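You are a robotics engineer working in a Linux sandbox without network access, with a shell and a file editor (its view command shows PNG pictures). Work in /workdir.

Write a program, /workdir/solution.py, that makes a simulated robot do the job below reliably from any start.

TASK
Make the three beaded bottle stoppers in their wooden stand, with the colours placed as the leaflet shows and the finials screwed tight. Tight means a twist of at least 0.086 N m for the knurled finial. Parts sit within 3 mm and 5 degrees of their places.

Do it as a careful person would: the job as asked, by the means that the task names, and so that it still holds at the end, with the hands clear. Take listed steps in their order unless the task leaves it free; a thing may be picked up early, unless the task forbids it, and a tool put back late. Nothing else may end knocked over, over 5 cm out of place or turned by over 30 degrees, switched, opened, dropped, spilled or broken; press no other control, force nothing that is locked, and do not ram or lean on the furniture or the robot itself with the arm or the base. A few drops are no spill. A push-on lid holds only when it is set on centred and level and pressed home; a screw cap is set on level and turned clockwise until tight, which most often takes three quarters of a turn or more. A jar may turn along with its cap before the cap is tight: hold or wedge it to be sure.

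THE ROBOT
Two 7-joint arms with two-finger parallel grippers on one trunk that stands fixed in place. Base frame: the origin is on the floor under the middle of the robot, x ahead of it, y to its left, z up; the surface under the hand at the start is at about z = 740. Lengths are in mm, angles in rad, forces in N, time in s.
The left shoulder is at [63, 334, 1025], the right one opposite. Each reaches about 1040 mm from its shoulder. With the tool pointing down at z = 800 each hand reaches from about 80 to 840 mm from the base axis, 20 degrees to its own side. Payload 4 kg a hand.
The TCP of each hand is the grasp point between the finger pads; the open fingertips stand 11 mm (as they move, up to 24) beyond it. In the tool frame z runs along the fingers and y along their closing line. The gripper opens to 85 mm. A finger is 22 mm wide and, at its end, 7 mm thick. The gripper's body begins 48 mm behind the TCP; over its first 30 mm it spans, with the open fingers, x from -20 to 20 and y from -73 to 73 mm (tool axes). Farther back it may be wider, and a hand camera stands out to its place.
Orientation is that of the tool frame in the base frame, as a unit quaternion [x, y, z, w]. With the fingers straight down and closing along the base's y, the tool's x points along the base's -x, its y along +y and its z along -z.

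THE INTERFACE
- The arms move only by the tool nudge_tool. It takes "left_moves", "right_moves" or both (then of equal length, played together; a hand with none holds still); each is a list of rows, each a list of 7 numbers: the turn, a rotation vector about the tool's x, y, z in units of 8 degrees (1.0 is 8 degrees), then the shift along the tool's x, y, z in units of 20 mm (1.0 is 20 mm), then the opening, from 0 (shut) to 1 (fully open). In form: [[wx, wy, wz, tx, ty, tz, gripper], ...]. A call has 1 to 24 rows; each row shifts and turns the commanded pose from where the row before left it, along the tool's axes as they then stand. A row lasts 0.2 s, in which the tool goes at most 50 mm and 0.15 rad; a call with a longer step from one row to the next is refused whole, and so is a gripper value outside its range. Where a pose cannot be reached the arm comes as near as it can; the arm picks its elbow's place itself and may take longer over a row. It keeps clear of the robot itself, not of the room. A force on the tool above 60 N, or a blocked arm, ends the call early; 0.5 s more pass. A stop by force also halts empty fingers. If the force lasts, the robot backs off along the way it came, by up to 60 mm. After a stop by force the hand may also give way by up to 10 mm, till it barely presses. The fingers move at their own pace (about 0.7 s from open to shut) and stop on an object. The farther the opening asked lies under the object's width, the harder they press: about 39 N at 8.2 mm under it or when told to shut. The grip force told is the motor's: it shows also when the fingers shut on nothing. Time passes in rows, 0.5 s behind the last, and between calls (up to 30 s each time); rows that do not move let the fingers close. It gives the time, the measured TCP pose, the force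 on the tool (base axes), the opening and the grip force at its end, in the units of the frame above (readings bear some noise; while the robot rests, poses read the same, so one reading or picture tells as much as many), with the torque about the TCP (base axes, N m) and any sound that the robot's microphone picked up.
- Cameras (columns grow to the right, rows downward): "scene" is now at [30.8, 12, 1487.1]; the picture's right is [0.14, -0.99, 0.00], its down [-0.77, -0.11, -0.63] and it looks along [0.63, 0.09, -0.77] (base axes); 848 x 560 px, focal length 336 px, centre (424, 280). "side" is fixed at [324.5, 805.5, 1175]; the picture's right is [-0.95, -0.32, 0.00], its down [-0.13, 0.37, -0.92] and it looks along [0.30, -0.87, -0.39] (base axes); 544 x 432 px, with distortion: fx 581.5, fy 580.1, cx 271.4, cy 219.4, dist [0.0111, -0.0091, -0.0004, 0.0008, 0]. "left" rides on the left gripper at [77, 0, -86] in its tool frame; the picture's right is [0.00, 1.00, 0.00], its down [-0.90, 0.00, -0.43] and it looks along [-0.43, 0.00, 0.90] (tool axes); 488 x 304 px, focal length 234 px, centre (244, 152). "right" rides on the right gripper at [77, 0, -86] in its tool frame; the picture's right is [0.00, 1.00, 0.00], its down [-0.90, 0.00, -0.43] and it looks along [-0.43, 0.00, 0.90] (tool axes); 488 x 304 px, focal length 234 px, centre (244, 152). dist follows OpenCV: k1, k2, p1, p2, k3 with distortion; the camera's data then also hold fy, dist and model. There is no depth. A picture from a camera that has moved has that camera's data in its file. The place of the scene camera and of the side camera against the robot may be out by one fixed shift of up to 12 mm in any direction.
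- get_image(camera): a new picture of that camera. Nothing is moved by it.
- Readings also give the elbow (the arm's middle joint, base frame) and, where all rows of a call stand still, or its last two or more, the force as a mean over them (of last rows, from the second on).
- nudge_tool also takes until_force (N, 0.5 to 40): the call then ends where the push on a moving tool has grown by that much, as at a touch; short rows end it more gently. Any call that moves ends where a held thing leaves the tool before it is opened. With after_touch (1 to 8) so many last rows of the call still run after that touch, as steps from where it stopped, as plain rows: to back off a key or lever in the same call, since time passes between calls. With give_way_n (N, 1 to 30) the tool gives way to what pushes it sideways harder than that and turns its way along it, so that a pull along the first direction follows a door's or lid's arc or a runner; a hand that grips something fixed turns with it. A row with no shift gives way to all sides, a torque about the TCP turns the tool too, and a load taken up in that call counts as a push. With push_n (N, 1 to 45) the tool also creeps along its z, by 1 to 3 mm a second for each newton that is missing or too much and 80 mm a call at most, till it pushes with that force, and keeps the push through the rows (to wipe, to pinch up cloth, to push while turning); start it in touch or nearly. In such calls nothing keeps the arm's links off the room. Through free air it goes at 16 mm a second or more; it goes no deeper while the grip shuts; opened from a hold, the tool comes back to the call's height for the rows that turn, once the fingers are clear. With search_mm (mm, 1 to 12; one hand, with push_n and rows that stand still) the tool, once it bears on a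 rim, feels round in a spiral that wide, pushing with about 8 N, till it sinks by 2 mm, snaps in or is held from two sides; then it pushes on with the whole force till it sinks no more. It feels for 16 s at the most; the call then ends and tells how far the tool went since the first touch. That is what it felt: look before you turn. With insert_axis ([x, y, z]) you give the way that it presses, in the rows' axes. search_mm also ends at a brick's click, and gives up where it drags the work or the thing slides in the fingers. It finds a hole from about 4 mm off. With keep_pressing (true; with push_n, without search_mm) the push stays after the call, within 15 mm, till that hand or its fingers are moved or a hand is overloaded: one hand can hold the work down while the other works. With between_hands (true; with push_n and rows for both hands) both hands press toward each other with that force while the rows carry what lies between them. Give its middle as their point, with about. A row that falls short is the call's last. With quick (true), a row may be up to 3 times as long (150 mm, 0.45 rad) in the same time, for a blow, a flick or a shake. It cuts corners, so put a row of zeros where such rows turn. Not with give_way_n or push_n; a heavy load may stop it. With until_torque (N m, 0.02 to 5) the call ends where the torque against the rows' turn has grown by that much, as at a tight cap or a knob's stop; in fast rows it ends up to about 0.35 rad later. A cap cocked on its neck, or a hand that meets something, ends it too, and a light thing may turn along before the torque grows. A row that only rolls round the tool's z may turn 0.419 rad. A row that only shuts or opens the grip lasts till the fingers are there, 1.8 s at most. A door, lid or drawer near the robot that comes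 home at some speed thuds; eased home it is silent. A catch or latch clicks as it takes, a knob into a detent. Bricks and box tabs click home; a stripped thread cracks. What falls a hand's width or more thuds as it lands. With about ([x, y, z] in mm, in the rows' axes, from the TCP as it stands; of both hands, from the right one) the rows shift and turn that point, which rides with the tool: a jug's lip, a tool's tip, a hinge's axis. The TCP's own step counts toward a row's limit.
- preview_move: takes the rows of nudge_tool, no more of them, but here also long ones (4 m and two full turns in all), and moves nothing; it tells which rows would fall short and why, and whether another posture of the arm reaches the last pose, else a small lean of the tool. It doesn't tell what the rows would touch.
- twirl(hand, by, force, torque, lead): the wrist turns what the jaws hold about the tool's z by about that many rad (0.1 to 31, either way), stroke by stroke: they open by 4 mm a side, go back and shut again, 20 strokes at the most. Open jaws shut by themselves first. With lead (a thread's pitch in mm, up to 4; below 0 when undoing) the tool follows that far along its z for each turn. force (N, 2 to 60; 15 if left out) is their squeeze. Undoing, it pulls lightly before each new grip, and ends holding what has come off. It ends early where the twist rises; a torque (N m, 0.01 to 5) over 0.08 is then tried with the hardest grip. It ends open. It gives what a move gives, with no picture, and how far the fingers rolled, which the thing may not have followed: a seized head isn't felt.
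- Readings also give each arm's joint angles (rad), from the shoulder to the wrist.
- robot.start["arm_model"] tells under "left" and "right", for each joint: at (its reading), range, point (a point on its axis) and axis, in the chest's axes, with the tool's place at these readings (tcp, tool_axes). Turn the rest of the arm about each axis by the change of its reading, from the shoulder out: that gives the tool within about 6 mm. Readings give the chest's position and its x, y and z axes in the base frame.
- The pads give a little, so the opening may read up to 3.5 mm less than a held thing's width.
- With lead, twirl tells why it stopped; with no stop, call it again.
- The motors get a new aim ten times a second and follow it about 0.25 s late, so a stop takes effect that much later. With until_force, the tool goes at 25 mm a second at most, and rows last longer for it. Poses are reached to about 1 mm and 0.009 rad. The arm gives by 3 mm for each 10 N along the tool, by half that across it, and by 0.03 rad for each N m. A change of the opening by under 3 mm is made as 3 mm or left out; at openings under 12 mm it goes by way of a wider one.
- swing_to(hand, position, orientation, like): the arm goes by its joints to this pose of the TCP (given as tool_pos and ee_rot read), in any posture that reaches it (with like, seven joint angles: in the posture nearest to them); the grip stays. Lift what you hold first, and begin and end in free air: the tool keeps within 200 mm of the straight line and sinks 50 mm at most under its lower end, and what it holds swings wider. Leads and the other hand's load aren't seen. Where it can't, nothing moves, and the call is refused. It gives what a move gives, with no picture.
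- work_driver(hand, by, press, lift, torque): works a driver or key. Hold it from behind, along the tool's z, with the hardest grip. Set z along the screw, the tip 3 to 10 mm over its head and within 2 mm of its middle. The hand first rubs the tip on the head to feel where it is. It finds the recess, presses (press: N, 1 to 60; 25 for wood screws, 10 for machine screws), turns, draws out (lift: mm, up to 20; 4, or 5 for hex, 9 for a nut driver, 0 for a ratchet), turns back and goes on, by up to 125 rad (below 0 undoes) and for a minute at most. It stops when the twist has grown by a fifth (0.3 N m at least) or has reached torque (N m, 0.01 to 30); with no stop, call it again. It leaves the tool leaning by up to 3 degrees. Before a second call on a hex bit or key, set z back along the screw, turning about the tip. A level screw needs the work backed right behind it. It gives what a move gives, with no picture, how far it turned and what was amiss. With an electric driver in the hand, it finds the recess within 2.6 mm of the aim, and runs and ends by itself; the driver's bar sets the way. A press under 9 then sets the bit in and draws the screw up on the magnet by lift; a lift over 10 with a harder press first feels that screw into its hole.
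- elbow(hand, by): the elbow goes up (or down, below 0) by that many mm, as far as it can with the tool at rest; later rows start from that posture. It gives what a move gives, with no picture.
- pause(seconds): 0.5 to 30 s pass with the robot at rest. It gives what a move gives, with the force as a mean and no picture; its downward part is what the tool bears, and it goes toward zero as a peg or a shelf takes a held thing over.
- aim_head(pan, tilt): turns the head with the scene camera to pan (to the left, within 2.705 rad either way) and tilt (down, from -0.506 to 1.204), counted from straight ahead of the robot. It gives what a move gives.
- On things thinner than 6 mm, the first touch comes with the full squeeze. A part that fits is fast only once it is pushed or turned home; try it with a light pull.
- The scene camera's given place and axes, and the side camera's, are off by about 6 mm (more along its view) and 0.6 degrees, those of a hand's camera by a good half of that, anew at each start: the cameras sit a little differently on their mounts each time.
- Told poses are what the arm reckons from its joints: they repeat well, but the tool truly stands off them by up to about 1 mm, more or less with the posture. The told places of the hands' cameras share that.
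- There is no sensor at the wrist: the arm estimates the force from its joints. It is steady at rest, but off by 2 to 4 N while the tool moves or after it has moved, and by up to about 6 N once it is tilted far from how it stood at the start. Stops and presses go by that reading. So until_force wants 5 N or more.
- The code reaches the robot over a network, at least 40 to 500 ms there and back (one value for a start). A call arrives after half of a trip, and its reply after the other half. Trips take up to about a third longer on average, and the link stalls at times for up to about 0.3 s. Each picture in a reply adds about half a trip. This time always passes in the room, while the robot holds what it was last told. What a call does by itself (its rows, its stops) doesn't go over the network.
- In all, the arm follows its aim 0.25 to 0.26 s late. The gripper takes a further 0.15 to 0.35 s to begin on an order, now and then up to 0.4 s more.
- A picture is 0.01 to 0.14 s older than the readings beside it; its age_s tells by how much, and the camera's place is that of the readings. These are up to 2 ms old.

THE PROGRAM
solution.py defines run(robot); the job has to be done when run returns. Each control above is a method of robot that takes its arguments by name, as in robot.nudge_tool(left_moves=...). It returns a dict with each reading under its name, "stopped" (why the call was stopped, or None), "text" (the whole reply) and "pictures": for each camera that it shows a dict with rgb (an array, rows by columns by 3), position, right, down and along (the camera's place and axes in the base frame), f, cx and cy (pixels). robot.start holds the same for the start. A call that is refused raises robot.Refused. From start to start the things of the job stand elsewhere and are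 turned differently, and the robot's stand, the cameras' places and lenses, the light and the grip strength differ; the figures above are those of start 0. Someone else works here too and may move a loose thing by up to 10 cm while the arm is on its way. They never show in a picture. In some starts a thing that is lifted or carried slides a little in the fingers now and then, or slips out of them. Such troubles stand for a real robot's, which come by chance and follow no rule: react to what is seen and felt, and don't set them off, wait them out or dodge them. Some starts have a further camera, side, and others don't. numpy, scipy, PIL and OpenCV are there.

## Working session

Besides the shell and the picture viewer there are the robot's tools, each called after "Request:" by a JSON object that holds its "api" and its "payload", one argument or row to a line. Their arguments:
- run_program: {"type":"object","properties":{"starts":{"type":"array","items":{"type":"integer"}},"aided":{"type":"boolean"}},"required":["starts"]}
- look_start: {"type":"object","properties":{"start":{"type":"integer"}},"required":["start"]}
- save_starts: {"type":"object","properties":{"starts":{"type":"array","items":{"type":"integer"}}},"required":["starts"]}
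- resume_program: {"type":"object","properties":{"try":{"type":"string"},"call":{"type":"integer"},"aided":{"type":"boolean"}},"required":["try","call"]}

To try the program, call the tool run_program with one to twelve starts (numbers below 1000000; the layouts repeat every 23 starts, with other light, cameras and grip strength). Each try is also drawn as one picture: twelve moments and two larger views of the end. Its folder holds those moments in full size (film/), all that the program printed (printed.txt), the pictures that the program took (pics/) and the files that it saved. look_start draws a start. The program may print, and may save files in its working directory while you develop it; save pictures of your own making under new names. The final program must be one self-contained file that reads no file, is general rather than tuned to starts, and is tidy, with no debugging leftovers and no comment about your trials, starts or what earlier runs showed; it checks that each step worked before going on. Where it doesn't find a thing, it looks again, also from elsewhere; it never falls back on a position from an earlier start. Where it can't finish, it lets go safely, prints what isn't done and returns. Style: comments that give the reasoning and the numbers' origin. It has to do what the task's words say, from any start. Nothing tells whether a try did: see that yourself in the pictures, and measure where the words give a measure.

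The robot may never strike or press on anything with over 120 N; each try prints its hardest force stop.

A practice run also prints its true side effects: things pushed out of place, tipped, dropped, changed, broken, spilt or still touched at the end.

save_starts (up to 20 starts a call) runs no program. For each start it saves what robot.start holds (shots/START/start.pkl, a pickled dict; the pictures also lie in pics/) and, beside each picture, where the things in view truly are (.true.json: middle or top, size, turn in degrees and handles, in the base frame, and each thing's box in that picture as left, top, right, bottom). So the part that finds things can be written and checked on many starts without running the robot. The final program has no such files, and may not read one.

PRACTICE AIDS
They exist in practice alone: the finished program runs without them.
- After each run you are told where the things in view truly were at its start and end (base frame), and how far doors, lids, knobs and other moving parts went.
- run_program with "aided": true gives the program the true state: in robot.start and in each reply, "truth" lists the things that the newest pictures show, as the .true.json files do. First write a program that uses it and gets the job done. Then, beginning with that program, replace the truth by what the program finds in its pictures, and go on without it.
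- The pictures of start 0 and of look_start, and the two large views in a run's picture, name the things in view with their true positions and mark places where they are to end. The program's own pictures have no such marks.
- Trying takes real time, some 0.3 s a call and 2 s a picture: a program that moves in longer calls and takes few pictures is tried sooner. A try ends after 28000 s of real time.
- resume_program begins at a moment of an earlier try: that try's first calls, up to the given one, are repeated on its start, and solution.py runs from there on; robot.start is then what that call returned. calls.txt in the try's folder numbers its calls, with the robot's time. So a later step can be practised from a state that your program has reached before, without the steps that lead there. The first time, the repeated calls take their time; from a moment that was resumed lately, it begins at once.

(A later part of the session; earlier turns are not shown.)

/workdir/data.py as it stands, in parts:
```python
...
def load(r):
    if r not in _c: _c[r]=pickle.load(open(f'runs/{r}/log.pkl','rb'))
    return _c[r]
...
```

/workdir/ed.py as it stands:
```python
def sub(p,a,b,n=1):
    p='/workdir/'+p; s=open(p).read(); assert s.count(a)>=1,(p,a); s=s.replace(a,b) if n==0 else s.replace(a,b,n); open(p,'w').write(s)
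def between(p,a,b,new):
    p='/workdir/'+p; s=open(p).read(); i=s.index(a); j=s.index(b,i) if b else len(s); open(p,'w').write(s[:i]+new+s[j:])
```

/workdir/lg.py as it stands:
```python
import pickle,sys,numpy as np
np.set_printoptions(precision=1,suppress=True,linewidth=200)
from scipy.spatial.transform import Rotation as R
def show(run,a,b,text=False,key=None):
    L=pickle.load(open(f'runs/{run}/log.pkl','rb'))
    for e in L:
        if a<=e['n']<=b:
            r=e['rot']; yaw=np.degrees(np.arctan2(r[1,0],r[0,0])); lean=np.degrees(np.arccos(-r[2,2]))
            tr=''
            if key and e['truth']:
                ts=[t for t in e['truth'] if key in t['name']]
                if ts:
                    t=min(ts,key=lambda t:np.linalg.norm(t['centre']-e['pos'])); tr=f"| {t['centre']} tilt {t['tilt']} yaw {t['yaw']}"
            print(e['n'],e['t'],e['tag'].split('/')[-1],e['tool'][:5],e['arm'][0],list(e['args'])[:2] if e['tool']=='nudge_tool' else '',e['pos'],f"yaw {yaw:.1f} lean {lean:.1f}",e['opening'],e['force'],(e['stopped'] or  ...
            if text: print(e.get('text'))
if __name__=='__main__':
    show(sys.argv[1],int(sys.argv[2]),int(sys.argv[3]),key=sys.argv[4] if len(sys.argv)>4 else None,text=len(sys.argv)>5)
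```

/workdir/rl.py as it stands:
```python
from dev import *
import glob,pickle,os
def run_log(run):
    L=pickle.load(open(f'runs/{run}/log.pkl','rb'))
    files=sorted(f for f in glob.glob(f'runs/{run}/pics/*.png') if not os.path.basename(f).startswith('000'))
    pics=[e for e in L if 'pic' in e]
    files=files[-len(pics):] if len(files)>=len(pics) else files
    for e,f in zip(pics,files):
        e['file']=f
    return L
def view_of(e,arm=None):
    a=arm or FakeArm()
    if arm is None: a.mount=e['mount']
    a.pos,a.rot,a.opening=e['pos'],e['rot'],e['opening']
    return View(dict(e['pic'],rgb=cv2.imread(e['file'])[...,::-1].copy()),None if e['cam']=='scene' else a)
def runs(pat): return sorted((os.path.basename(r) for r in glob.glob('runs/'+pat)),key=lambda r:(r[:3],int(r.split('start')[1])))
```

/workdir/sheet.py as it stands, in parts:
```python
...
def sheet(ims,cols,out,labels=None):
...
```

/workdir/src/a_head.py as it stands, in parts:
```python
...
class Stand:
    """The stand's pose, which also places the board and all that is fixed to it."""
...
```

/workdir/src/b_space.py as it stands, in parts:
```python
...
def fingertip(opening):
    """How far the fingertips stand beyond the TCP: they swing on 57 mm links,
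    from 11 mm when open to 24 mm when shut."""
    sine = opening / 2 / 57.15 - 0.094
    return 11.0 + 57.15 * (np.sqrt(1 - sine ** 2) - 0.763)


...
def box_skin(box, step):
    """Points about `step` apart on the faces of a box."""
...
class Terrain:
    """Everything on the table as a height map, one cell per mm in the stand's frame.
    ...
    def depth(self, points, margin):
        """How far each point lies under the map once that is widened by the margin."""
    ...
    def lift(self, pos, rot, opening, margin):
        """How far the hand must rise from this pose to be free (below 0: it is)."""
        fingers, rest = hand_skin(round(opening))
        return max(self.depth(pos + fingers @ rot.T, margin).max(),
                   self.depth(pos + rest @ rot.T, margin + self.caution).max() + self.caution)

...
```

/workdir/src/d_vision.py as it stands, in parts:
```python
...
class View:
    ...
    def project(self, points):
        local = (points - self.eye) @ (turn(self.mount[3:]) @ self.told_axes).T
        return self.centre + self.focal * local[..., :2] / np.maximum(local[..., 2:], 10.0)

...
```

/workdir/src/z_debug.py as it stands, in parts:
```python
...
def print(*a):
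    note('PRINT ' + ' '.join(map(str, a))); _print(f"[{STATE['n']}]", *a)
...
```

```bash
cd /workdir && for s in 9 19 15 11; do echo "== $s"; grep -E "DROPPED|move|push|inspect|picked|set down|seated|nudge_tool" runs/019_start$s/notes.txt | cut -c1-200 | tail -n +4 | head -$([ $s = 9 ] && echo 8 || echo 36); done
```

```text
== 9
[67] picked steel blank opening 23.9 load [ 0.5 -0.  24.2]
[71] DROPPED blank at [642.  41. 893.]: [689.0, 19.0, 768.0] t80 y-155.0; [633.0, 105.0, 810.0] t0 y-90.0; [563.0, 105.0, 810.0] t0 y-90.0
[77]    like inspect 0.22 0.19
[101]    like inspect 0.77 0.48
[101] inspect left steel blank [688.6  22.8 767. ] ax [ 0.12 -0.98  0.18] err [-0.4  3.8  2. ] tilt 80
[106]    like inspect 0.52 0.46
[106] inspect right steel blank [689.5  21.6 768.3] ax [ 0.12 -0.98  0.18] err [0.5 2.6 3.3] tilt 80
[106] move right fits True pitch 35->-45 spread 9 hold [-0.8  0.  17.5] to [600.    8.4 833.5]
== 19
[67] picked steel blank opening 24.0 load [ 0.3 -0.  25.4]
[71] DROPPED blank at [648.  98. 894.]: [655.0, 100.0, 806.0] t0 y-93.0; [633.0, 155.0, 810.0] t0 y-90.0; [563.0, 155.0, 810.0] t0 y-90.0
[77]    like inspect 0.19 0.21
[99]    like inspect 0.63 0.59
[99] inspect left steel blank [653.7 101.8 802.7] ax [0. 0. 1.] err [-1.3  1.8 -0.3] tilt 0
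[99] move left fits True pitch 0->0 spread 9 hold [ 0.   0.  24.7] to [612.   59.  833.4]
[106] picked steel blank opening 24.3 load [-0.2 -0.  24.2]
[111] set down off [ 0.8 -1.   5.2] stop True
[117]    like seated 0.70 0.60
[117] seated True err [-1.   1.  -0.3] tilt 0
[121]    like inspect 0.68 0.51
[121] inspect left steel blank [631.9 155.8 806.7] ax [0. 0. 1.] err [-1.1  0.8 -0.3] tilt 0
[121] move left fits True pitch 0->0 spread 18 hold [ 0.   0.  24.7] to [612.1  -9.  833.4]
[126] picked steel blank opening 24.0 load [-0.8 -0.  25.1]
[130] DROPPED blank at [623.  73. 950.]: [613.0, 58.0, 812.0] t0 y-149.0; [694.0, 32.0, 768.0] t80 y22.0; [563.0, 155.0, 810.0] t0 y-90.0
[136]    like inspect 0.18 0.20
[161]    like inspect 0.78 0.53
[161] inspect left steel blank [693.5  36.9 767.2] ax [ 0.03 -1.    0.05] err [-0.5  4.9  2.2] tilt 80
[169]    like inspect 0.65 0.48
[169] inspect right steel blank [693.9  34.1 767.4] ax [ 0.09 -0.98  0.18] err [-0.1  2.1  2.4] tilt 80
[169] move right fits True pitch 35->-45 spread 9 hold [-0.8 -0.  18.4] to [598.8 -11.2 833.3]
[217]    like inspect 0.73 0.51
[217] inspect left steel blank [693.2  37.1 767. ] ax [ 0.03 -1.    0.05] err [-0.8  5.1  2. ] tilt 80
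[225]    like inspect 0.65 0.51
[225] inspect right steel blank [693.9  33.1 767.6] ax [ 0.09 -0.98  0.18] err [-0.1  1.1  2.6] tilt 80
[225] move right fits True pitch 35->-45 spread 9 hold [-0.8  0.  18.1] to [599.  -11.2 833.3]
[272]    like inspect 0.73 0.54
[272] inspect left steel blank [693.2  36.9 767.2] ax [ 0.03 -1.    0.05] err [-0.8  4.9  2.2] tilt 80
[280]    like inspect 0.71 0.46
[280] inspect right steel blank [693.4  34.4 767. ] ax [ 0.09 -0.98  0.16] err [-0.6  2.4  2. ] tilt 80
[280] move right fits True pitch 35->-46 spread 9 hold [-0.8 -0.  18.9] to [619.4 -23.5 833.1]
[329]    like inspect 0.74 0.54
[329] inspect left steel blank [693.2  36.6 766.2] ax [ 0.03 -1.    0.05] err [-0.8  4.6  1.2] tilt 80
[337]    like inspect 0.68 0.50
[337] inspect right steel blank [693.9  33.1 767. ] ax [ 0.09 -0.98  0.16] err [-0.1  1.1  2. ] tilt 80
[337] move right fits True pitch 35->-46 spread 9 hold [-0.8 -0.  18.9] to [619.4 -23.5 833.1]
== 15
[67] picked steel blank opening 23.9 load [ 0.2 -0.  25. ]
[71] DROPPED blank at [647. 197. 894.]: [695.0, 204.0, 768.0] t80 y-66.0; [633.0, 255.0, 810.0] t0 y-90.0; [563.0, 255.0, 810.0] t0 y-90.0
[77]    like inspect 0.20 0.18
[101]    like inspect 0.51 0.53
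[101] inspect left steel blank [692.6 204.3 767.8] ax [0.97 0.14 0.18] err [-2.4  0.3  2.8] tilt 80
[101] no move
[108] pushed to [734.7 193.2 767.3] err [28.7 -7.8  2.3] tilt 80
[113]    like inspect 0.53 0.60
[113] inspect left steel blank [701.7 201.  769.6] ax [0.97 0.14 0.18] err [-4.3  0.   4.6] tilt 80
[113] move left fits False pitch 0->0 spread 9 hold [ 0.   0.  19.2] to [376.2  10.4 772.5]
[119] picked steel blank opening 26.0 load [-0.7 -0.  21. ]
[129] set down off [-0.3  0.2  2.4] stop True
[135]    like inspect 0.45 0.54
[135] inspect left steel blank [376.3   8.1 753.3] ax [ 0.74 -0.62  0.28] err [-1.7  1.1  2.3] tilt 80
[135] move left fits True pitch -35->39 spread 18 hold [-0.   0.  17.6] to [605.6 149.1 834.3]
[141] picked steel blank opening 27.6 load [-0.5 -0.  17. ]
[149] set down off [1.  0.9 1. ] stop False
[155]    like seated 0.69 0.75
[155] seated True err [-0.9  0.7 -0.3] tilt 0
[159]    like inspect 0.69 0.54
[159] inspect left steel blank [631.5 255.5 806.7] ax [0. 0. 1.] err [-1.5  0.5 -0.3] tilt 0
[159] move left fits True pitch 0->0 spread 18 hold [ 0.   0.  24.7] to [611.2  90.7 833.4]
[165] picked steel blank opening 23.9 load [-0.6  0.  24.9]
[169] DROPPED blank at [622. 172. 949.]: [612.0, 158.0, 812.0] t0 y31.0; [686.0, 144.0, 768.0] t80 y117.0; [563.0, 255.0, 810.0] t0 y-90.0
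[175]    like inspect 0.16 0.17
[197]    like inspect 0.53 0.41
[197] inspect left steel blank [686.2 145.9 767.1] ax [-0.71 -0.69  0.13] err [0.2 1.9 2.1] tilt 80
[197] move left fits False pitch 18->18 spread 9 hold [ 5. -0. 16.] to [378.9  19.8 767. ]
[203] picked steel blank opening 27.6 load [ 6.2  0.  17. ]
[209] set down off [ 0.5 -0.7 -0.3] stop False
[215]    like inspect 0.67 0.57
[215] inspect left steel blank [376.2  11.  753.6] ax [-0.29 -0.94  0.18] err [-0.8  3.   2.6] tilt 80
[215] move left fits True pitch -35->45 spread 18 hold [ 0.   0.  17.3] to [605.1  80.1 833.5]
[221] picked steel blank opening 27.6 load [ 0.5 -0.  17.3]
[229] set down off [ 0.3 -1.   0.2] stop False
[235]    like seated 0.73 0.70
== 11
[67] picked steel blank opening 24.0 load [-0.5  0.  24.6]
[71] DROPPED blank at [651. 197. 893.]: [694.0, 219.0, 768.0] t80 y-122.0; [633.0, 255.0, 810.0] t0 y-90.0; [563.0, 255.0, 810.0] t0 y-90.0
[77]    like inspect 0.17 0.16
[101]    like inspect 0.49 0.48
[101] inspect left steel blank [692.2 218.5 767.7] ax [ 0.93 -0.32  0.18] err [-1.8 -0.5  2.7] tilt 80
[101] no move
[112] pushed to [745.8 218.7 767.2] err [14.8 -0.3  2.2] tilt 80
[117]    like inspect 0.49 0.45
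[117] inspect left steel blank [730.1 218.4 769.2] ax [ 0.95 -0.27  0.13] err [-0.9 -0.6  4.2] tilt 80
[117] move left fits False pitch 0->0 spread 9 hold [-5.  -0.  19.4] to [382.4   5.9 772.2]
[123] picked steel blank opening 26.0 load [-6.5 -0.  21.8]
[129] set down off [0.5 0.1 3.2] stop True
[135]    like inspect 0.43 0.54
[135] inspect left steel blank [377.9   8.3 752.2] ax [ 0.66 -0.73  0.18] err [-0.1  1.3  1.2] tilt 80
[135] move left fits True pitch -35->45 spread 18 hold [-0.   0.  18.8] to [607.3 146.1 833.4]
[141] picked steel blank opening 27.5 load [-0.  -0.  19.6]
[150] set down off [ 0.2  0.4 -1.3] stop False
[156]    like seated 0.75 0.65
[156] seated True err [ 0.9 -0.5 -0.4] tilt 0
[160]    like inspect 0.65 0.66
[160] inspect left steel blank [634.2 254.3 806.6] ax [0. 0. 1.] err [ 1.2 -0.7 -0.4] tilt 0
[160] move left fits True pitch 0->0 spread 18 hold [ 0.   0.  24.7] to [613.9  89.5 833.3]
[166] picked steel blank opening 24.0 load [ 0.4  0.  25.4]
[170] DROPPED blank at [624. 173. 949.]: [613.0, 158.0, 812.0] t0 y-90.0; [688.0, 207.0, 768.0] t80 y-60.0; [563.0, 255.0, 810.0] t0 y-90.0
[176]    like inspect 0.16 0.16
[201]    like inspect 0.37 0.42 0.50
[201] inspect left steel blank [686.2 204.9 767.2] ax [0.95 0.24 0.18] err [-1.8 -2.1  2.2] tilt 80
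[201] no move
[208] pushed to [739.6 205.4 767.2] err [31.6 -2.6  2.2] tilt 80
[213]    like inspect 0.49 0.60
[213] inspect left steel blank [706.1 205.8 769.2] ax [0.95 0.24 0.18] err [-1.9 -2.2  4.2] tilt 80
[213] no move
[221] pushed to [749.8 205.3 767.2] err [33.8 -1.7  2.2] tilt 80
[226]    like inspect 0.49 0.54
[226] inspect left steel blank [714.8 205.4 769.5] ax [0.95 0.24 0.18] err [-1.2 -1.6  4.5] tilt 80
[226] no move
```

```bash
cd /workdir && python3 lg.py 019_start9 112 118 blank | cut -c1-260; python3 lg.py 019_start19 172 178 blank | cut -c1-260; cat > y9.py <<'E'
from rl import *
ims=[];lab=[]
for a in sys.argv[1:]:
    r,n=a.split(':'); L=run_log(r); e=[e for e in L if 'pic' in e and e['n']<=int(n)][-1]
    ims.append(cv2.imread(e['file'])[...,::-1]); lab.append(f"{r} n{e['n']}")
sheet(ims,3,'v/y9.png',lab)
E
python3 y9.py 019_start9:117 019_start19:177 019_start12:105 019_start14:101 019_start21:199 019_start21:195 019_start15:457 019_start21:584 019_start21:549
```

```text
112 293.3 pick nudge r [] [691.3  12.2 816.9] yaw 97.0 lean 34.8 35.1 [-0.4, 1.4, -2.3]  | [689.0, 19.0, 768.0] tilt 80 yaw -155.0
113 294.4 pick nudge r [] [689.9  12.2 817.6] yaw 97.4 lean 35.1 35.1 [1.3, 2.2, -0.9]  | [689.0, 19.0, 768.0] tilt 80 yaw -155.0
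114 295.5 pick nudge r [] [690.9  12.  816.7] yaw 96.9 lean 35.2 35.1 [1.4, -0.1, -0.9]  | [689.0, 19.0, 768.0] tilt 80 yaw -155.0
115 None pick get_i r  [690.9  12.  816.7] yaw 96.9 lean 35.2 35.1 None  | [689.0, 19.0, 768.0] tilt 80 yaw -155.0
116 299.0 pick nudge r ['until_force'] [691.3  12.  796.6] yaw 96.8 lean 35.2 35.1 [-0.2, 0.8, 0.3] stopped in row 11 (right hand): the force on the tool changed by as much as was asked; the commanded pose now lies on the row's line, as far along as  | [689.0,
117 300.5 pick nudge r [] [690.7  12.3 827. ] yaw 96.9 lean 35.2 35.1 [2.3, 0.1, -1.9]  | [689.0, 19.0, 768.0] tilt 80 yaw -155.0
118 301.7 survey nudge r [] [690.5  12.5 835.7] yaw 96.9 lean 35.2 35.1 [-0.3, 0.2, -1.4]  | [689.0, 19.0, 768.0] tilt 80 yaw -155.0
172 370.9 pick nudge r [] [694.   24.4 813.7] yaw 95.0 lean 34.8 35.1 [-2.2, 1.7, -1.1]  | [694.0, 32.0, 768.0] tilt 80 yaw 22.0
173 371.7 pick nudge r [] [695.4  23.  812.3] yaw 94.9 lean 35.2 35.1 [-1.5, 0.6, -0.4]  | [694.0, 32.0, 768.0] tilt 80 yaw 22.0
174 372.6 pick nudge r [] [694.3  24.4 813. ] yaw 95.0 lean 35.2 35.1 [-1.7, 0.9, -1.5]  | [694.0, 32.0, 768.0] tilt 80 yaw 22.0
175 None pick get_i r  [694.3  24.4 813. ] yaw 95.0 lean 35.2 35.1 None  | [694.0, 32.0, 768.0] tilt 80 yaw 22.0
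176 375.8 pick nudge r ['until_force'] [695.8  23.5 787.1] yaw 95.0 lean 34.7 34.8 [2.0, 0.8, -1.0] stopped in row 11 (right hand): the force on the tool changed by as much as was asked; the commanded pose now lies on the row's line, as far along as  | [694.0,
177 377.1 pick nudge r [] [693.9  24.8 818.3] yaw 95.1 lean 34.8 35.1 [-0.7, -0.5, -0.8]  | [694.0, 32.0, 768.0] tilt 80 yaw 22.0
178 378.0 survey nudge r [] [693.8  24.2 828.6] yaw 95.0 lean 34.7 35.1 [-0.6, 0.1, -2.6]  | [694.0, 32.0, 768.0] tilt 80 yaw 22.0
```

View /workdir/v/y9.png

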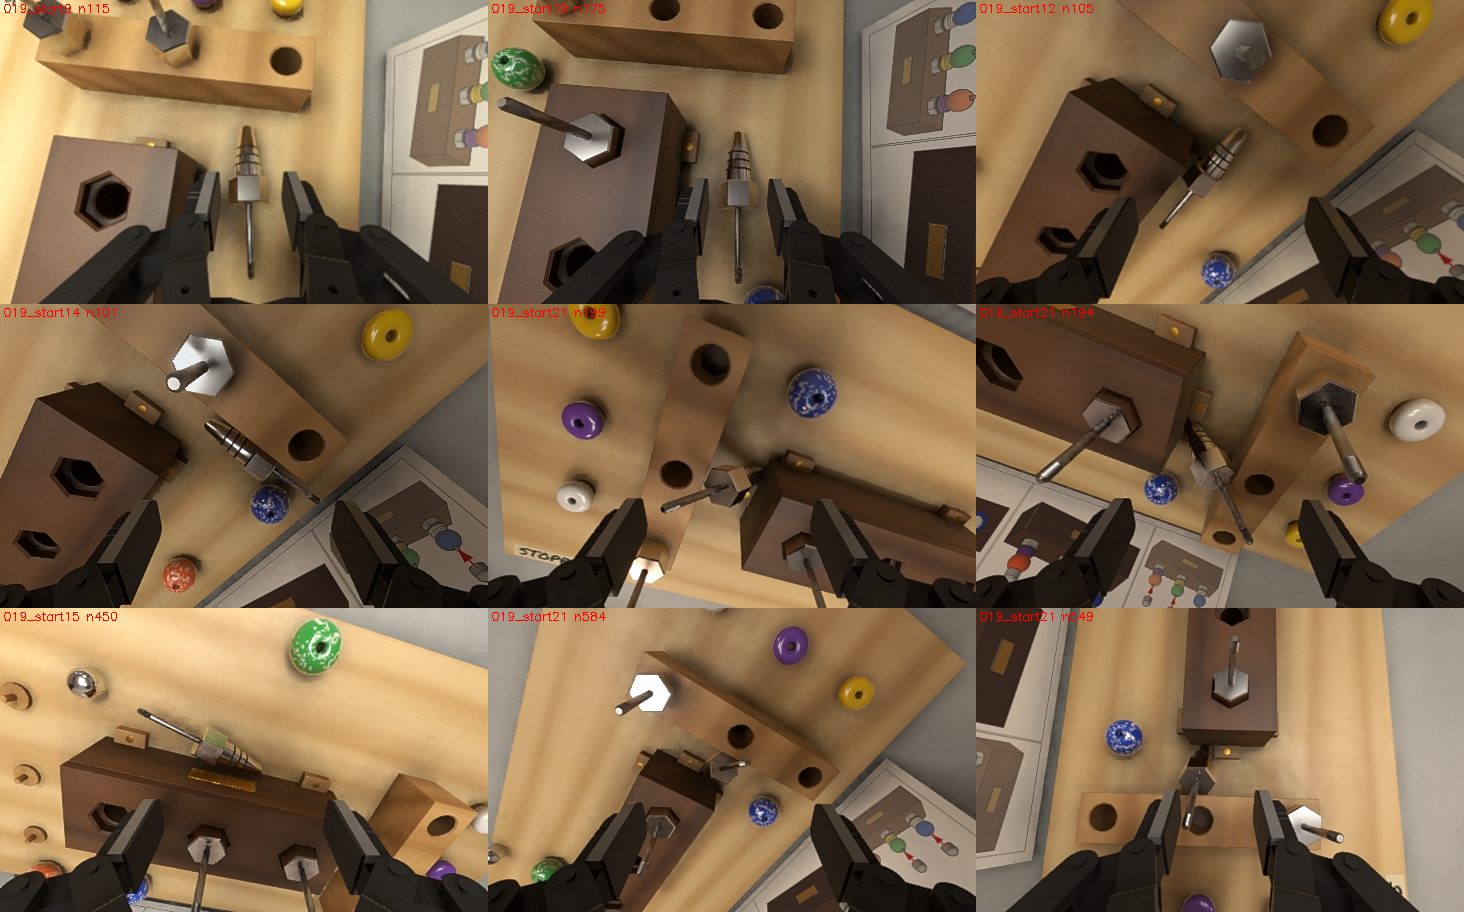

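```bash
cd /workdir && cat > y10.py <<'E'
from rl import *
ims=[]
for a in ['019_start9:117','019_start21:549','019_start12:105']:
    r,n=a.split(':'); L=run_log(r); e=[e for e in L if 'pic' in e and e['n']<=int(n)][-1]
    v=view_of(e); im=cv2.resize(np.clip(255*(v.rgb/255.)**.5,0,255).astype(np.uint8),None,fx=3,fy=3,interpolation=cv2.INTER_CUBIC)
    y=e['opening']/2; tip=fingertip(e['opening'])
    for x,col in ((11,(0,255,255)),):
      for s in (1,-1):
        for dy in range(0,50,10):
            for dz in range(0,80,10):
                p=(v.project(e['pos']+e['rot']@(x,s*(y+dy),tip-dz))+.5)*3-.5
                cv2.circle(im,(int(p[0]),int(p[1])),2,col,-1)
                if s==1 and (dy==0 or dz==0): cv2.putText(im,f"{dy},{dz}",(int(p[0])+3,int(p[1])),0,.35,(255,255,0),1)
    ims.append(im[420:,:])
sheet(ims,1,'v/y10.png')
E
python3 y10.py
```

```text
(no output)
```

View /workdir/v/y10.png

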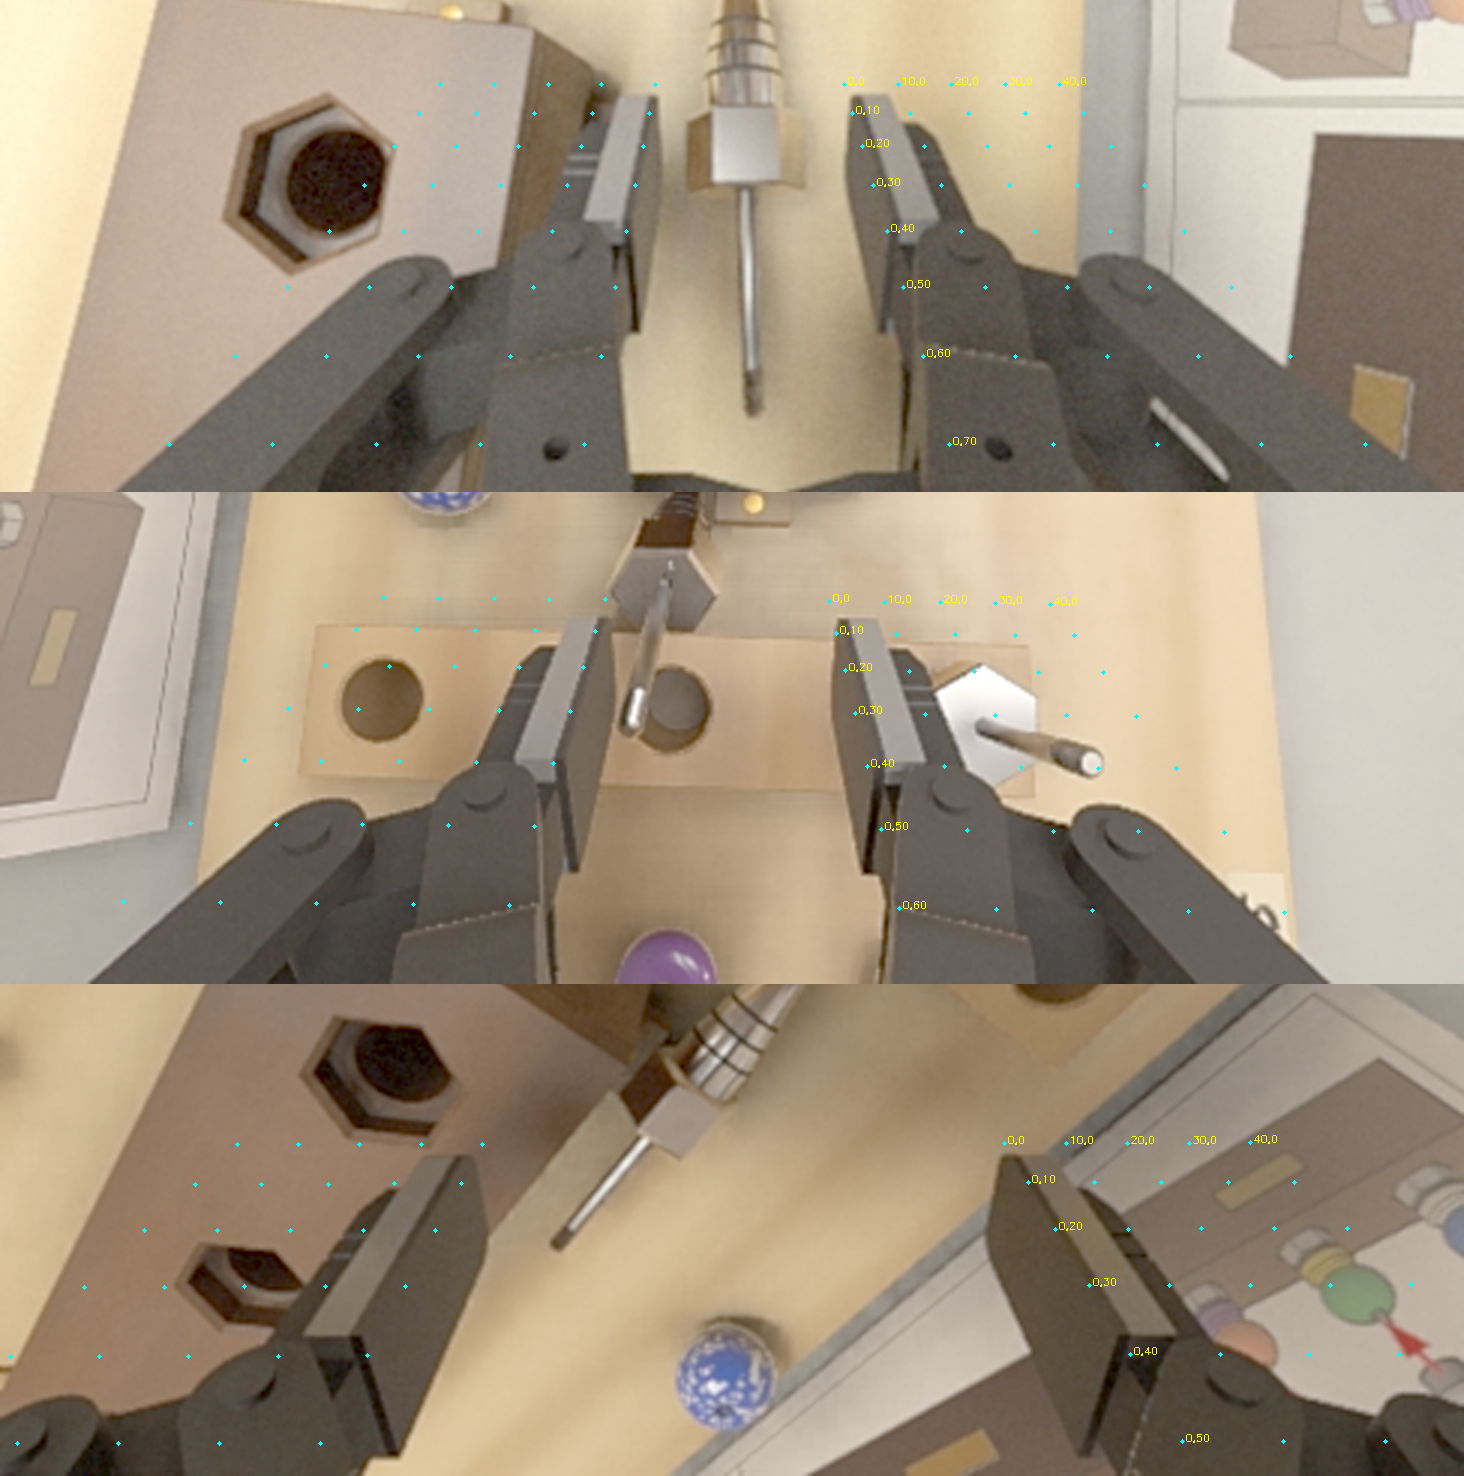

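```bash
cd /workdir && python3 - <<'E'
from ed import *
between('src/b_space.py','def finger_boxes(','def box_skin(','''# A finger as its camera shows it: half width, span outwards from the pad's face and span back
# from the tip, for the pad, its back, the brace, the inner link, the knuckle and the outer link.
FINGER = [(11, 0, 7, 0, 38), (11, 7, 15, 10, 45), (11, 15, 21, 28, 45),
          (20, 1, 16, 40, 66), (14, 16, 31, 43, 58), (14, 25, 39, 54, 70)]
# Gripper body, wrist, cable box, hand camera and the module above it.
BODY_BOXES = [(-22, 22, -73, 73, -100, -44), (-42, 42, -42, 42, -340, -80),
              (-60, -38, -25, 25, -120, -80), (40, 100, -18, 18, -125, -76),
              (0, 95, -50, 50, -168, -135)]


def finger_boxes(opening):
    """Both fingers as boxes (x0, x1, y0, y1, z0, z1) in the tool frame."""
    y, tip = opening / 2, fingertip(opening)
    return [(-x, x, side * (y + y0), side * min(y + y1, 73), tip - z1, tip - z0)
            for x, y0, y1, z0, z1 in FINGER for side in (1, -1)]


''')
between('src/b_space.py','    boxes = finger_boxes(opening)','CIRCLE =','''    return (np.vstack([box_skin(box, 6) for box in finger_boxes(opening)]),
            np.vstack([box_skin(box, 12) for box in BODY_BOXES]))


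''')
E
cat > y11.py <<'E'
from rl import *
import pickle
for r in runs('01[679]_*'):
    L=pickle.load(open(f'runs/{r}/log.pkl','rb')); out=[]
    for e,f in zip(L,L[1:]):
        if e['tag'].endswith('pick') and 'until_force' in e['args']:
            T=Terrain(Stand(*e['stand']),[],(0,0)); B=finger_boxes(e['opening'])
            d=[max(T.depth(e['pos']+box_skin(b,2)@e['rot'].T,m).max() for b in B[2*k:2*k+2]) for k in range(6) for m in (0,)]
            d3=T.lift(e['pos'],e['rot'],e['opening'],3)
            if max(d[1:])>-3: out.append((e['n'],bool(e['stopped']),np.round(d).astype(int).tolist()))
    print(r,out[:4])
E
python3 y11.py; python3 p1.py $(seq 0 22) > v/a2.txt; grep -c NONE v/a2.txt; diff <(sed 's/ [0-9]*s$//' v/a.txt) <(sed 's/ [0-9]*s$//' v/a2.txt) | grep '^[<>]' | cut -d'|' -f1,5- | sort -k2,2n -s
```

```text
016_start0 []
016_start13 []
017_start1 []
017_start2 []
017_start3 []
017_start4 []
017_start5 []
017_start7 []
017_start8 []
017_start10 []
017_start18 []
017_start20 []
019_start6 []
019_start9 [(116, True, [-18, -15, -36, -45, 3, -6]), (169, True, [-12, -10, -32, -40, 8, -1]), (222, True, [-17, -15, -36, -45, 3, -6]), (276, True, [-17, -14, -36, -44, 4, -5])]
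019_start11 []
019_start12 []
019_start14 []
019_start15 [(118, False, [-11, -21, 5, -51, -10, -21])]
019_start19 [(176, True, [-8, -16, -31, -36, -3, 3]), (231, True, [-9, -17, -32, -37, -4, 2]), (288, True, [-8, -16, -30, -35, -41, 4]), (343, True, [-7, -15, -30, -35, -41, 4])]
019_start21 []
0
< 0 (12) [613.  90.] | l0^0, l0^0, l0^0, || l0/14^0, l0^0, l0^0, || l0^0, r0^0, r0/9x5^0,
> 0 (12) [613.  90.] | l0^0, l0^0, l0^0, || l0^0, l0^0, l0^0, || l0^0, r0^0, r0/9x5^0,
< 1 (12) [663. -60.] | l0^0, l10/14^2, l18/14^3, || r10/14^0, r0^0, r18^0, || l0^0, r0^0, r-35>55^2 r0^0,
> 1 (12) [663. -60.] | l0^0, l10/14^2, l18/14^3, || r10^0, r0^0, r18^0, || l0^0, r0^0, r-35>55^2 r0^0,
< 3 (12) [613.  90.] | l0^0, l0^0, l0^0, || l0^0, l0^0, r10^0, || l0^0, r0^0, r18/14>18^0 r-35x2>55^3 r0^0,
> 3 (12) [613.  90.] | l0^0, l0^0, l0^0, || l0^0, l0^0, r10^0, || l0^0, r0^0, r26>26^0 r-35x2>55^3 r0^0,
< 4 (12) [663.  40.] | l0^0, l0^0, l10/14^2, || l-10/9x6^0, l0^0, r0^0, || r0>0^0 l0^0, r0>0^0 l0^0, r18>18^0 r-35x2>55^3 r0^0,
> 4 (12) [663.  40.] | l0^0, l0^0, l10/14^2, || l0/14^0, l0^0, r0^0, || r0>0^0 l0^0, r0>0^0 l0^0, r18>18^0 r-35x2>55^3 r0^0,
< 5 (12) [613.  40.] | l0^0, l0^0, l0^0, || l-10/9x-4^0, r0^0, l0^0, || l0/9^0, r0^0, r0^0,
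> 5 (12) [613.  40.] | l0^0, l0^0, l0^0, || l0/14^0, r0^0, l0^0, || l0/9^0, r0^0, r0^0,
< 7 (12) [613.  90.] | l0^0, l0^0, l0^0, || l10^0, l0^0, l-10^0, || l0/9x-5^0, r0>0^0 l0^0, r10>10^0 r-35x2>55^3 r0^0,
> 7 (12) [613.  90.] | l0^0, l0^0, l0^0, || l10^0, l0^0, l-10^0, || l0/9x5^0, r0>0^0 l0^0, r10>10^0 r-35x2>55^3 r0^0,
< 10 (12) [663. -10.] | l0^0, l0^0, l10/14^2, || r26/9x5^0, r10^0, l10/9^0, || r0>0^0 l0^0, r10>10^-0 r0^0, r-35x2>55^3 r-35x2>55^3 r0^0,
> 10 (12) [663. -10.] | l0^0, l0^0, l10/14^2, || r26/9^0, r10^0, l10/14^0, || r0>0^0 l0^0, r10>10^-0 r0^0, r-35x2>55^3 r-35x2>55^3 r0^0,
< 14 (12) [663.  90.] | l0^0, l0^0, l0^0, || l10/14^0, l0^0, l10^0, || l0/14^0, r0>0^0 l0^0, r0>0^0 l0^0,
> 14 (12) [663.  90.] | l0^0, l0^0, l0^0, || l10^0, l0^0, l10^0, || l0^0, r0>0^0 l0^0, r0>0^0 l0^0,
< 20 (12) [613. -60.] | l0^0, l0^0, l10/14^2, || r10^0, r0^0, r0^0, || r0^0, r0^0, r-35x2>55^4 r0^0,
> 20 (12) [613. -60.] | l0^0, l0^0, l10/14^2, || r-10^0, r0^0, r0^0, || r0^0, r0^0, r-35x2>55^4 r0^0,
< 21 (12) [613. -10.] | l0^0, l0^0, l0^0, || l0/14^0, r0^0, r0^0, || r0^0, r0^0, r0^0,
> 21 (12) [613. -10.] | l0^0, l0^0, l0^0, || l0^0, l0^0, r0^0, || r0^0, r0^0, r0^0,
```

```bash
cd /workdir && grep -E "DROPPED|move|push|inspect |picked|set down|seated|nudge_tool" runs/019_start15/notes.txt | grep -v like | cut -c1-200 | tail -n 42 | head -24; python3 lg.py 019_start15 278 292 blank | cut -c1-230;  grep -E "DROPPED|move|push|inspect |picked|set down|seated|nudge_tool" runs/019_start6/notes.txt | grep -v like | cut -c1-200 | tail -n +4
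```

```text
[229] set down off [ 0.3 -1.   0.2] stop False
[235] seated True err [-1.8  0.7 -0.3] tilt 0
[239] inspect left steel blank [561.5 255.4 806.7] ax [0. 0. 1.] err [-1.5  0.4 -0.3] tilt 0
[239] move left fits True pitch 0->0 spread 18 hold [ 0.   0.  24.7] to [611.2  22.7 833.4]
[244] picked steel blank opening 23.9 load [-0.1  0.  24.4]
[248] DROPPED blank at [595.  96. 949.]: [612.0, 158.0, 812.0] t0 y31.0; [613.0, 90.0, 812.0] t0 y-88.0; [588.0, 99.0, 822.0] t80 y-166.0
[275] inspect right steel blank [588.3 100.  822.4] ax [-0.05 -0.98  0.18] err [0.3 1.  3.4] tilt 80
[275] no move
[284] pushed to [536.2  86.  767.3] err [-18.8 -17.    2.3] tilt 80
[292] inspect left steel blank [554.4 106.8 767.1] ax [-0.15 -0.97  0.18] err [-0.6  3.8  2.1] tilt 80
[292] no move
[299] pushed to [554.5  62.3 767.3] err [ -0.5 -33.7   2.3] tilt 80
[305] inspect left steel blank [553.9 100.2 767.3] ax [-0.15 -0.97  0.18] err [-1.1  4.2  2.3] tilt 80
[305] no move
[312] pushed to [554.6  56.6 767.3] err [ -0.4 -32.4   2.3] tilt 80
[318] inspect left steel blank [553.1  92.1 767.3] ax [-0.14 -0.97  0.18] err [-1.9  3.1  2.3] tilt 80
[318] no move
[327] pushed to [553.4 107.6 766.9] err [-3.6  2.6  1.9] tilt 80
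[336] inspect left steel blank [555.8 108.4 767.6] ax [-0.19 -0.97  0.18] err [-1.2  3.4  2.6] tilt 80
[336] no move
[345] pushed to [556.4  64.2 767.3] err [ -0.6 -32.8   2.3] tilt 80
[353] inspect left steel blank [555.9 100.9 767.3] ax [-0.19 -0.97  0.18] err [-1.1  3.9  2.3] tilt 80
[353] no move
[360] pushed to [556.8  56.8 767.3] err [ -0.2 -32.2   2.3] tilt 80
278 628.2 push nudge l [] [615.2 112.6 881.8] yaw -75.2 lean 0.3 0.0 [1.1, 0.8, 1.1]  | [588.0, 99.0, 822.0] tilt 80 yaw -166.0
279 629.1 push nudge l [] [614.8 113.9 881.7] yaw -74.7 lean 0.2 0.0 [1.3, 0.4, 1.2]  | [588.0, 99.0, 822.0] tilt 80 yaw -166.0
280 630.0 push nudge l [] [615.3 113.  881.8] yaw -75.0 lean 0.2 0.0 [1.0, -0.1, 0.0]  | [588.0, 99.0, 822.0] tilt 80 yaw -166.0
281 632.8 push nudge l ['until_force'] [615.6 113.2 852. ] yaw -75.0 lean nan 0.0 [1.5, 0.9, 1.4]  | [588.0, 99.0, 822.0] tilt 80 yaw -166.0
282 635.7 push nudge l ['until_force'] [563.4  99.5 852.2] yaw -75.0 lean nan 0.0 [1.3, -0.4, 0.8]  | [613.0, 90.0, 812.0] tilt 0 yaw -88.0
283 636.9 push nudge l ['until_force'] [566.4 100.4 852. ] yaw -75.0 lean nan 0.0 [1.3, -0.6, 0.4]  | [613.0, 90.0, 812.0] tilt 0 yaw -88.0
284 638.4 push nudge l [] [566.5 100.3 882.3] yaw -75.0 lean nan 0.0 [1.5, -0.4, -0.4]  | [613.0, 90.0, 812.0] tilt 0 yaw -88.0
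285 640.2 inspect nudge l [] [566.1 100.1 886.8] yaw -75.0 lean nan 85.1 [1.2, -0.1, -0.2]  | [613.0, 90.0, 812.0] tilt 0 yaw -88.0
286 641.2 inspect nudge l [] [562.6  98.6 886.4] yaw -68.0 lean 0.1 85.1 [1.2, -0.8, 0.0]  | [613.0, 90.0, 812.0] tilt 0 yaw -88.0
287 643.1 inspect nudge l [] [536.   85.5 846.7] yaw -27.7 lean 0.0 85.1 [1.5, -0.3, 0.2]  | [555.0, 103.0, 768.0] tilt 80 yaw -8.0
288 None inspect get_i l  [536.   85.5 846.7] yaw -27.7 lean 0.0 85.1 None  | [555.0, 103.0, 768.0] tilt 80 yaw -8.0
289 649.2 inspect nudge l [] [535.8  85.5 854.7] yaw -62.8 lean 0.3 85.1 [1.3, 0.2, 0.2]  | [613.0, 90.0, 812.0] tilt 0 yaw -88.0
290 651.5 inspect nudge l [] [536.2  85.8 854. ] yaw -118.4 lean 0.3 85.1 [0.7, -0.6, 0.2]  | [613.0, 90.0, 812.0] tilt 0 yaw -88.0
291 653.6 inspect nudge l [] [536.8  86.  846.5] yaw -167.3 lean 0.1 85.1 [1.3, 0.0, 0.7]  | [555.0, 103.0, 768.0] tilt 80 yaw -8.0
292 None inspect get_i l  [536.8  86.  846.5] yaw -167.3 lean 0.1 85.1 None  | [555.0, 103.0, 768.0] tilt 80 yaw -8.0
[72] DROPPED blank at [614. 208. 893.]: [598.0, 204.0, 821.0] t81 y-54.0; [633.0, 305.0, 810.0] t0 y-90.0; [563.0, 305.0, 810.0] t0 y-90.0
[83] seated False err [15.9  4.5 -9.6] tilt 81
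[109] inspect left steel blank [601.5 206.  820.3] ax [-0.8  -0.58  0.13] err [3.5 2.  2.3] tilt 81
[109] move left fits True pitch 35->-48 spread 18 hold [-0.  -0.  18.5] to [607.1 196.6 832.7]
[117] picked steel blank opening 27.5 load [-0.2  0.  18.7]
[123] set down off [-0.  -0.9 -0.6] stop False
[129] seated True err [ 0.9  0.5 -0.6] tilt 0
[133] inspect left steel blank [634.  305.5 806.4] ax [0. 0. 1.] err [ 1.   0.5 -0.6] tilt 0
[133] move left fits True pitch 0->0 spread 18 hold [ 0.   0.  24.7] to [614.1 140.5 833.1]
[141] picked steel blank opening 24.1 load [ 0.5 -0.  24.1]
[142]   nudge_tool {} -> stopped in row 4 (left hand): the held thing left the tool; the commanded pose is now the measured one pos [633.2 305.2 881.9] rolled None open 4.9
[148] inspect left steel blank [633.7 305.2 806.4] ax [0. 0. 1.] err [ 1.7  0.2 -0.6] tilt 0
[148] move left fits True pitch 0->0 spread 18 hold [ 0.   0.  24.7] to [614.1 140.5 833.1]
[153] picked steel blank opening 24.1 load [-0.7  0.  25.3]
[160] set down off [-0.4 -0.1  0.9] stop False
[166] seated True err [ 2.1  0.5 -0.6] tilt 0
[170] inspect left steel blank [564.2 305.6 806.4] ax [0. 0. 1.] err [ 1.2  0.6 -0.6] tilt 0
[170] move left fits True pitch 0->0 spread 18 hold [ 0.   0.  24.7] to [614.2  72.5 833.1]
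[176] picked steel blank opening 24.1 load [-0.5 -0.  23.9]
[180] DROPPED blank at [599. 147. 948.]: [613.0, 208.0, 812.0] t0 y150.0; [612.0, 140.0, 812.0] t0 y-90.0; [544.0, 160.0, 768.0] t80 y143.0
[210] inspect right steel blank [543.6 160.5 768.3] ax [-0.36 -0.89  0.28] err [-0.4  0.5  3.3] tilt 80
[210] no move
[219] pushed to [522.9 187.2 767.9] err [-11.1  22.2   2.9] tilt 80
[223] inspect left steel blank [537.4 166.1 766. ] ax [-0.58 -0.8   0.18] err [3.4 1.1 1. ] tilt 80
[223] move left fits True pitch -35->45 spread 9 hold [ 0.   0.  18.8] to [607.6  61.  833.2]
[232] picked steel blank opening 27.5 load [-0.3 -0.  19.8]
[240] set down off [-0.5  0.7 -1. ] stop False
[246] seated True err [ 1.2  0.5 -0.6] tilt 0/workdir/lg.py:8: RuntimeWarning: invalid value encountered in arccos
  r=e['rot']; yaw=np.degrees(np.arctan2(r[1,0],r[0,0])); lean=np.degrees(np.arccos(-r[2,2]))
```

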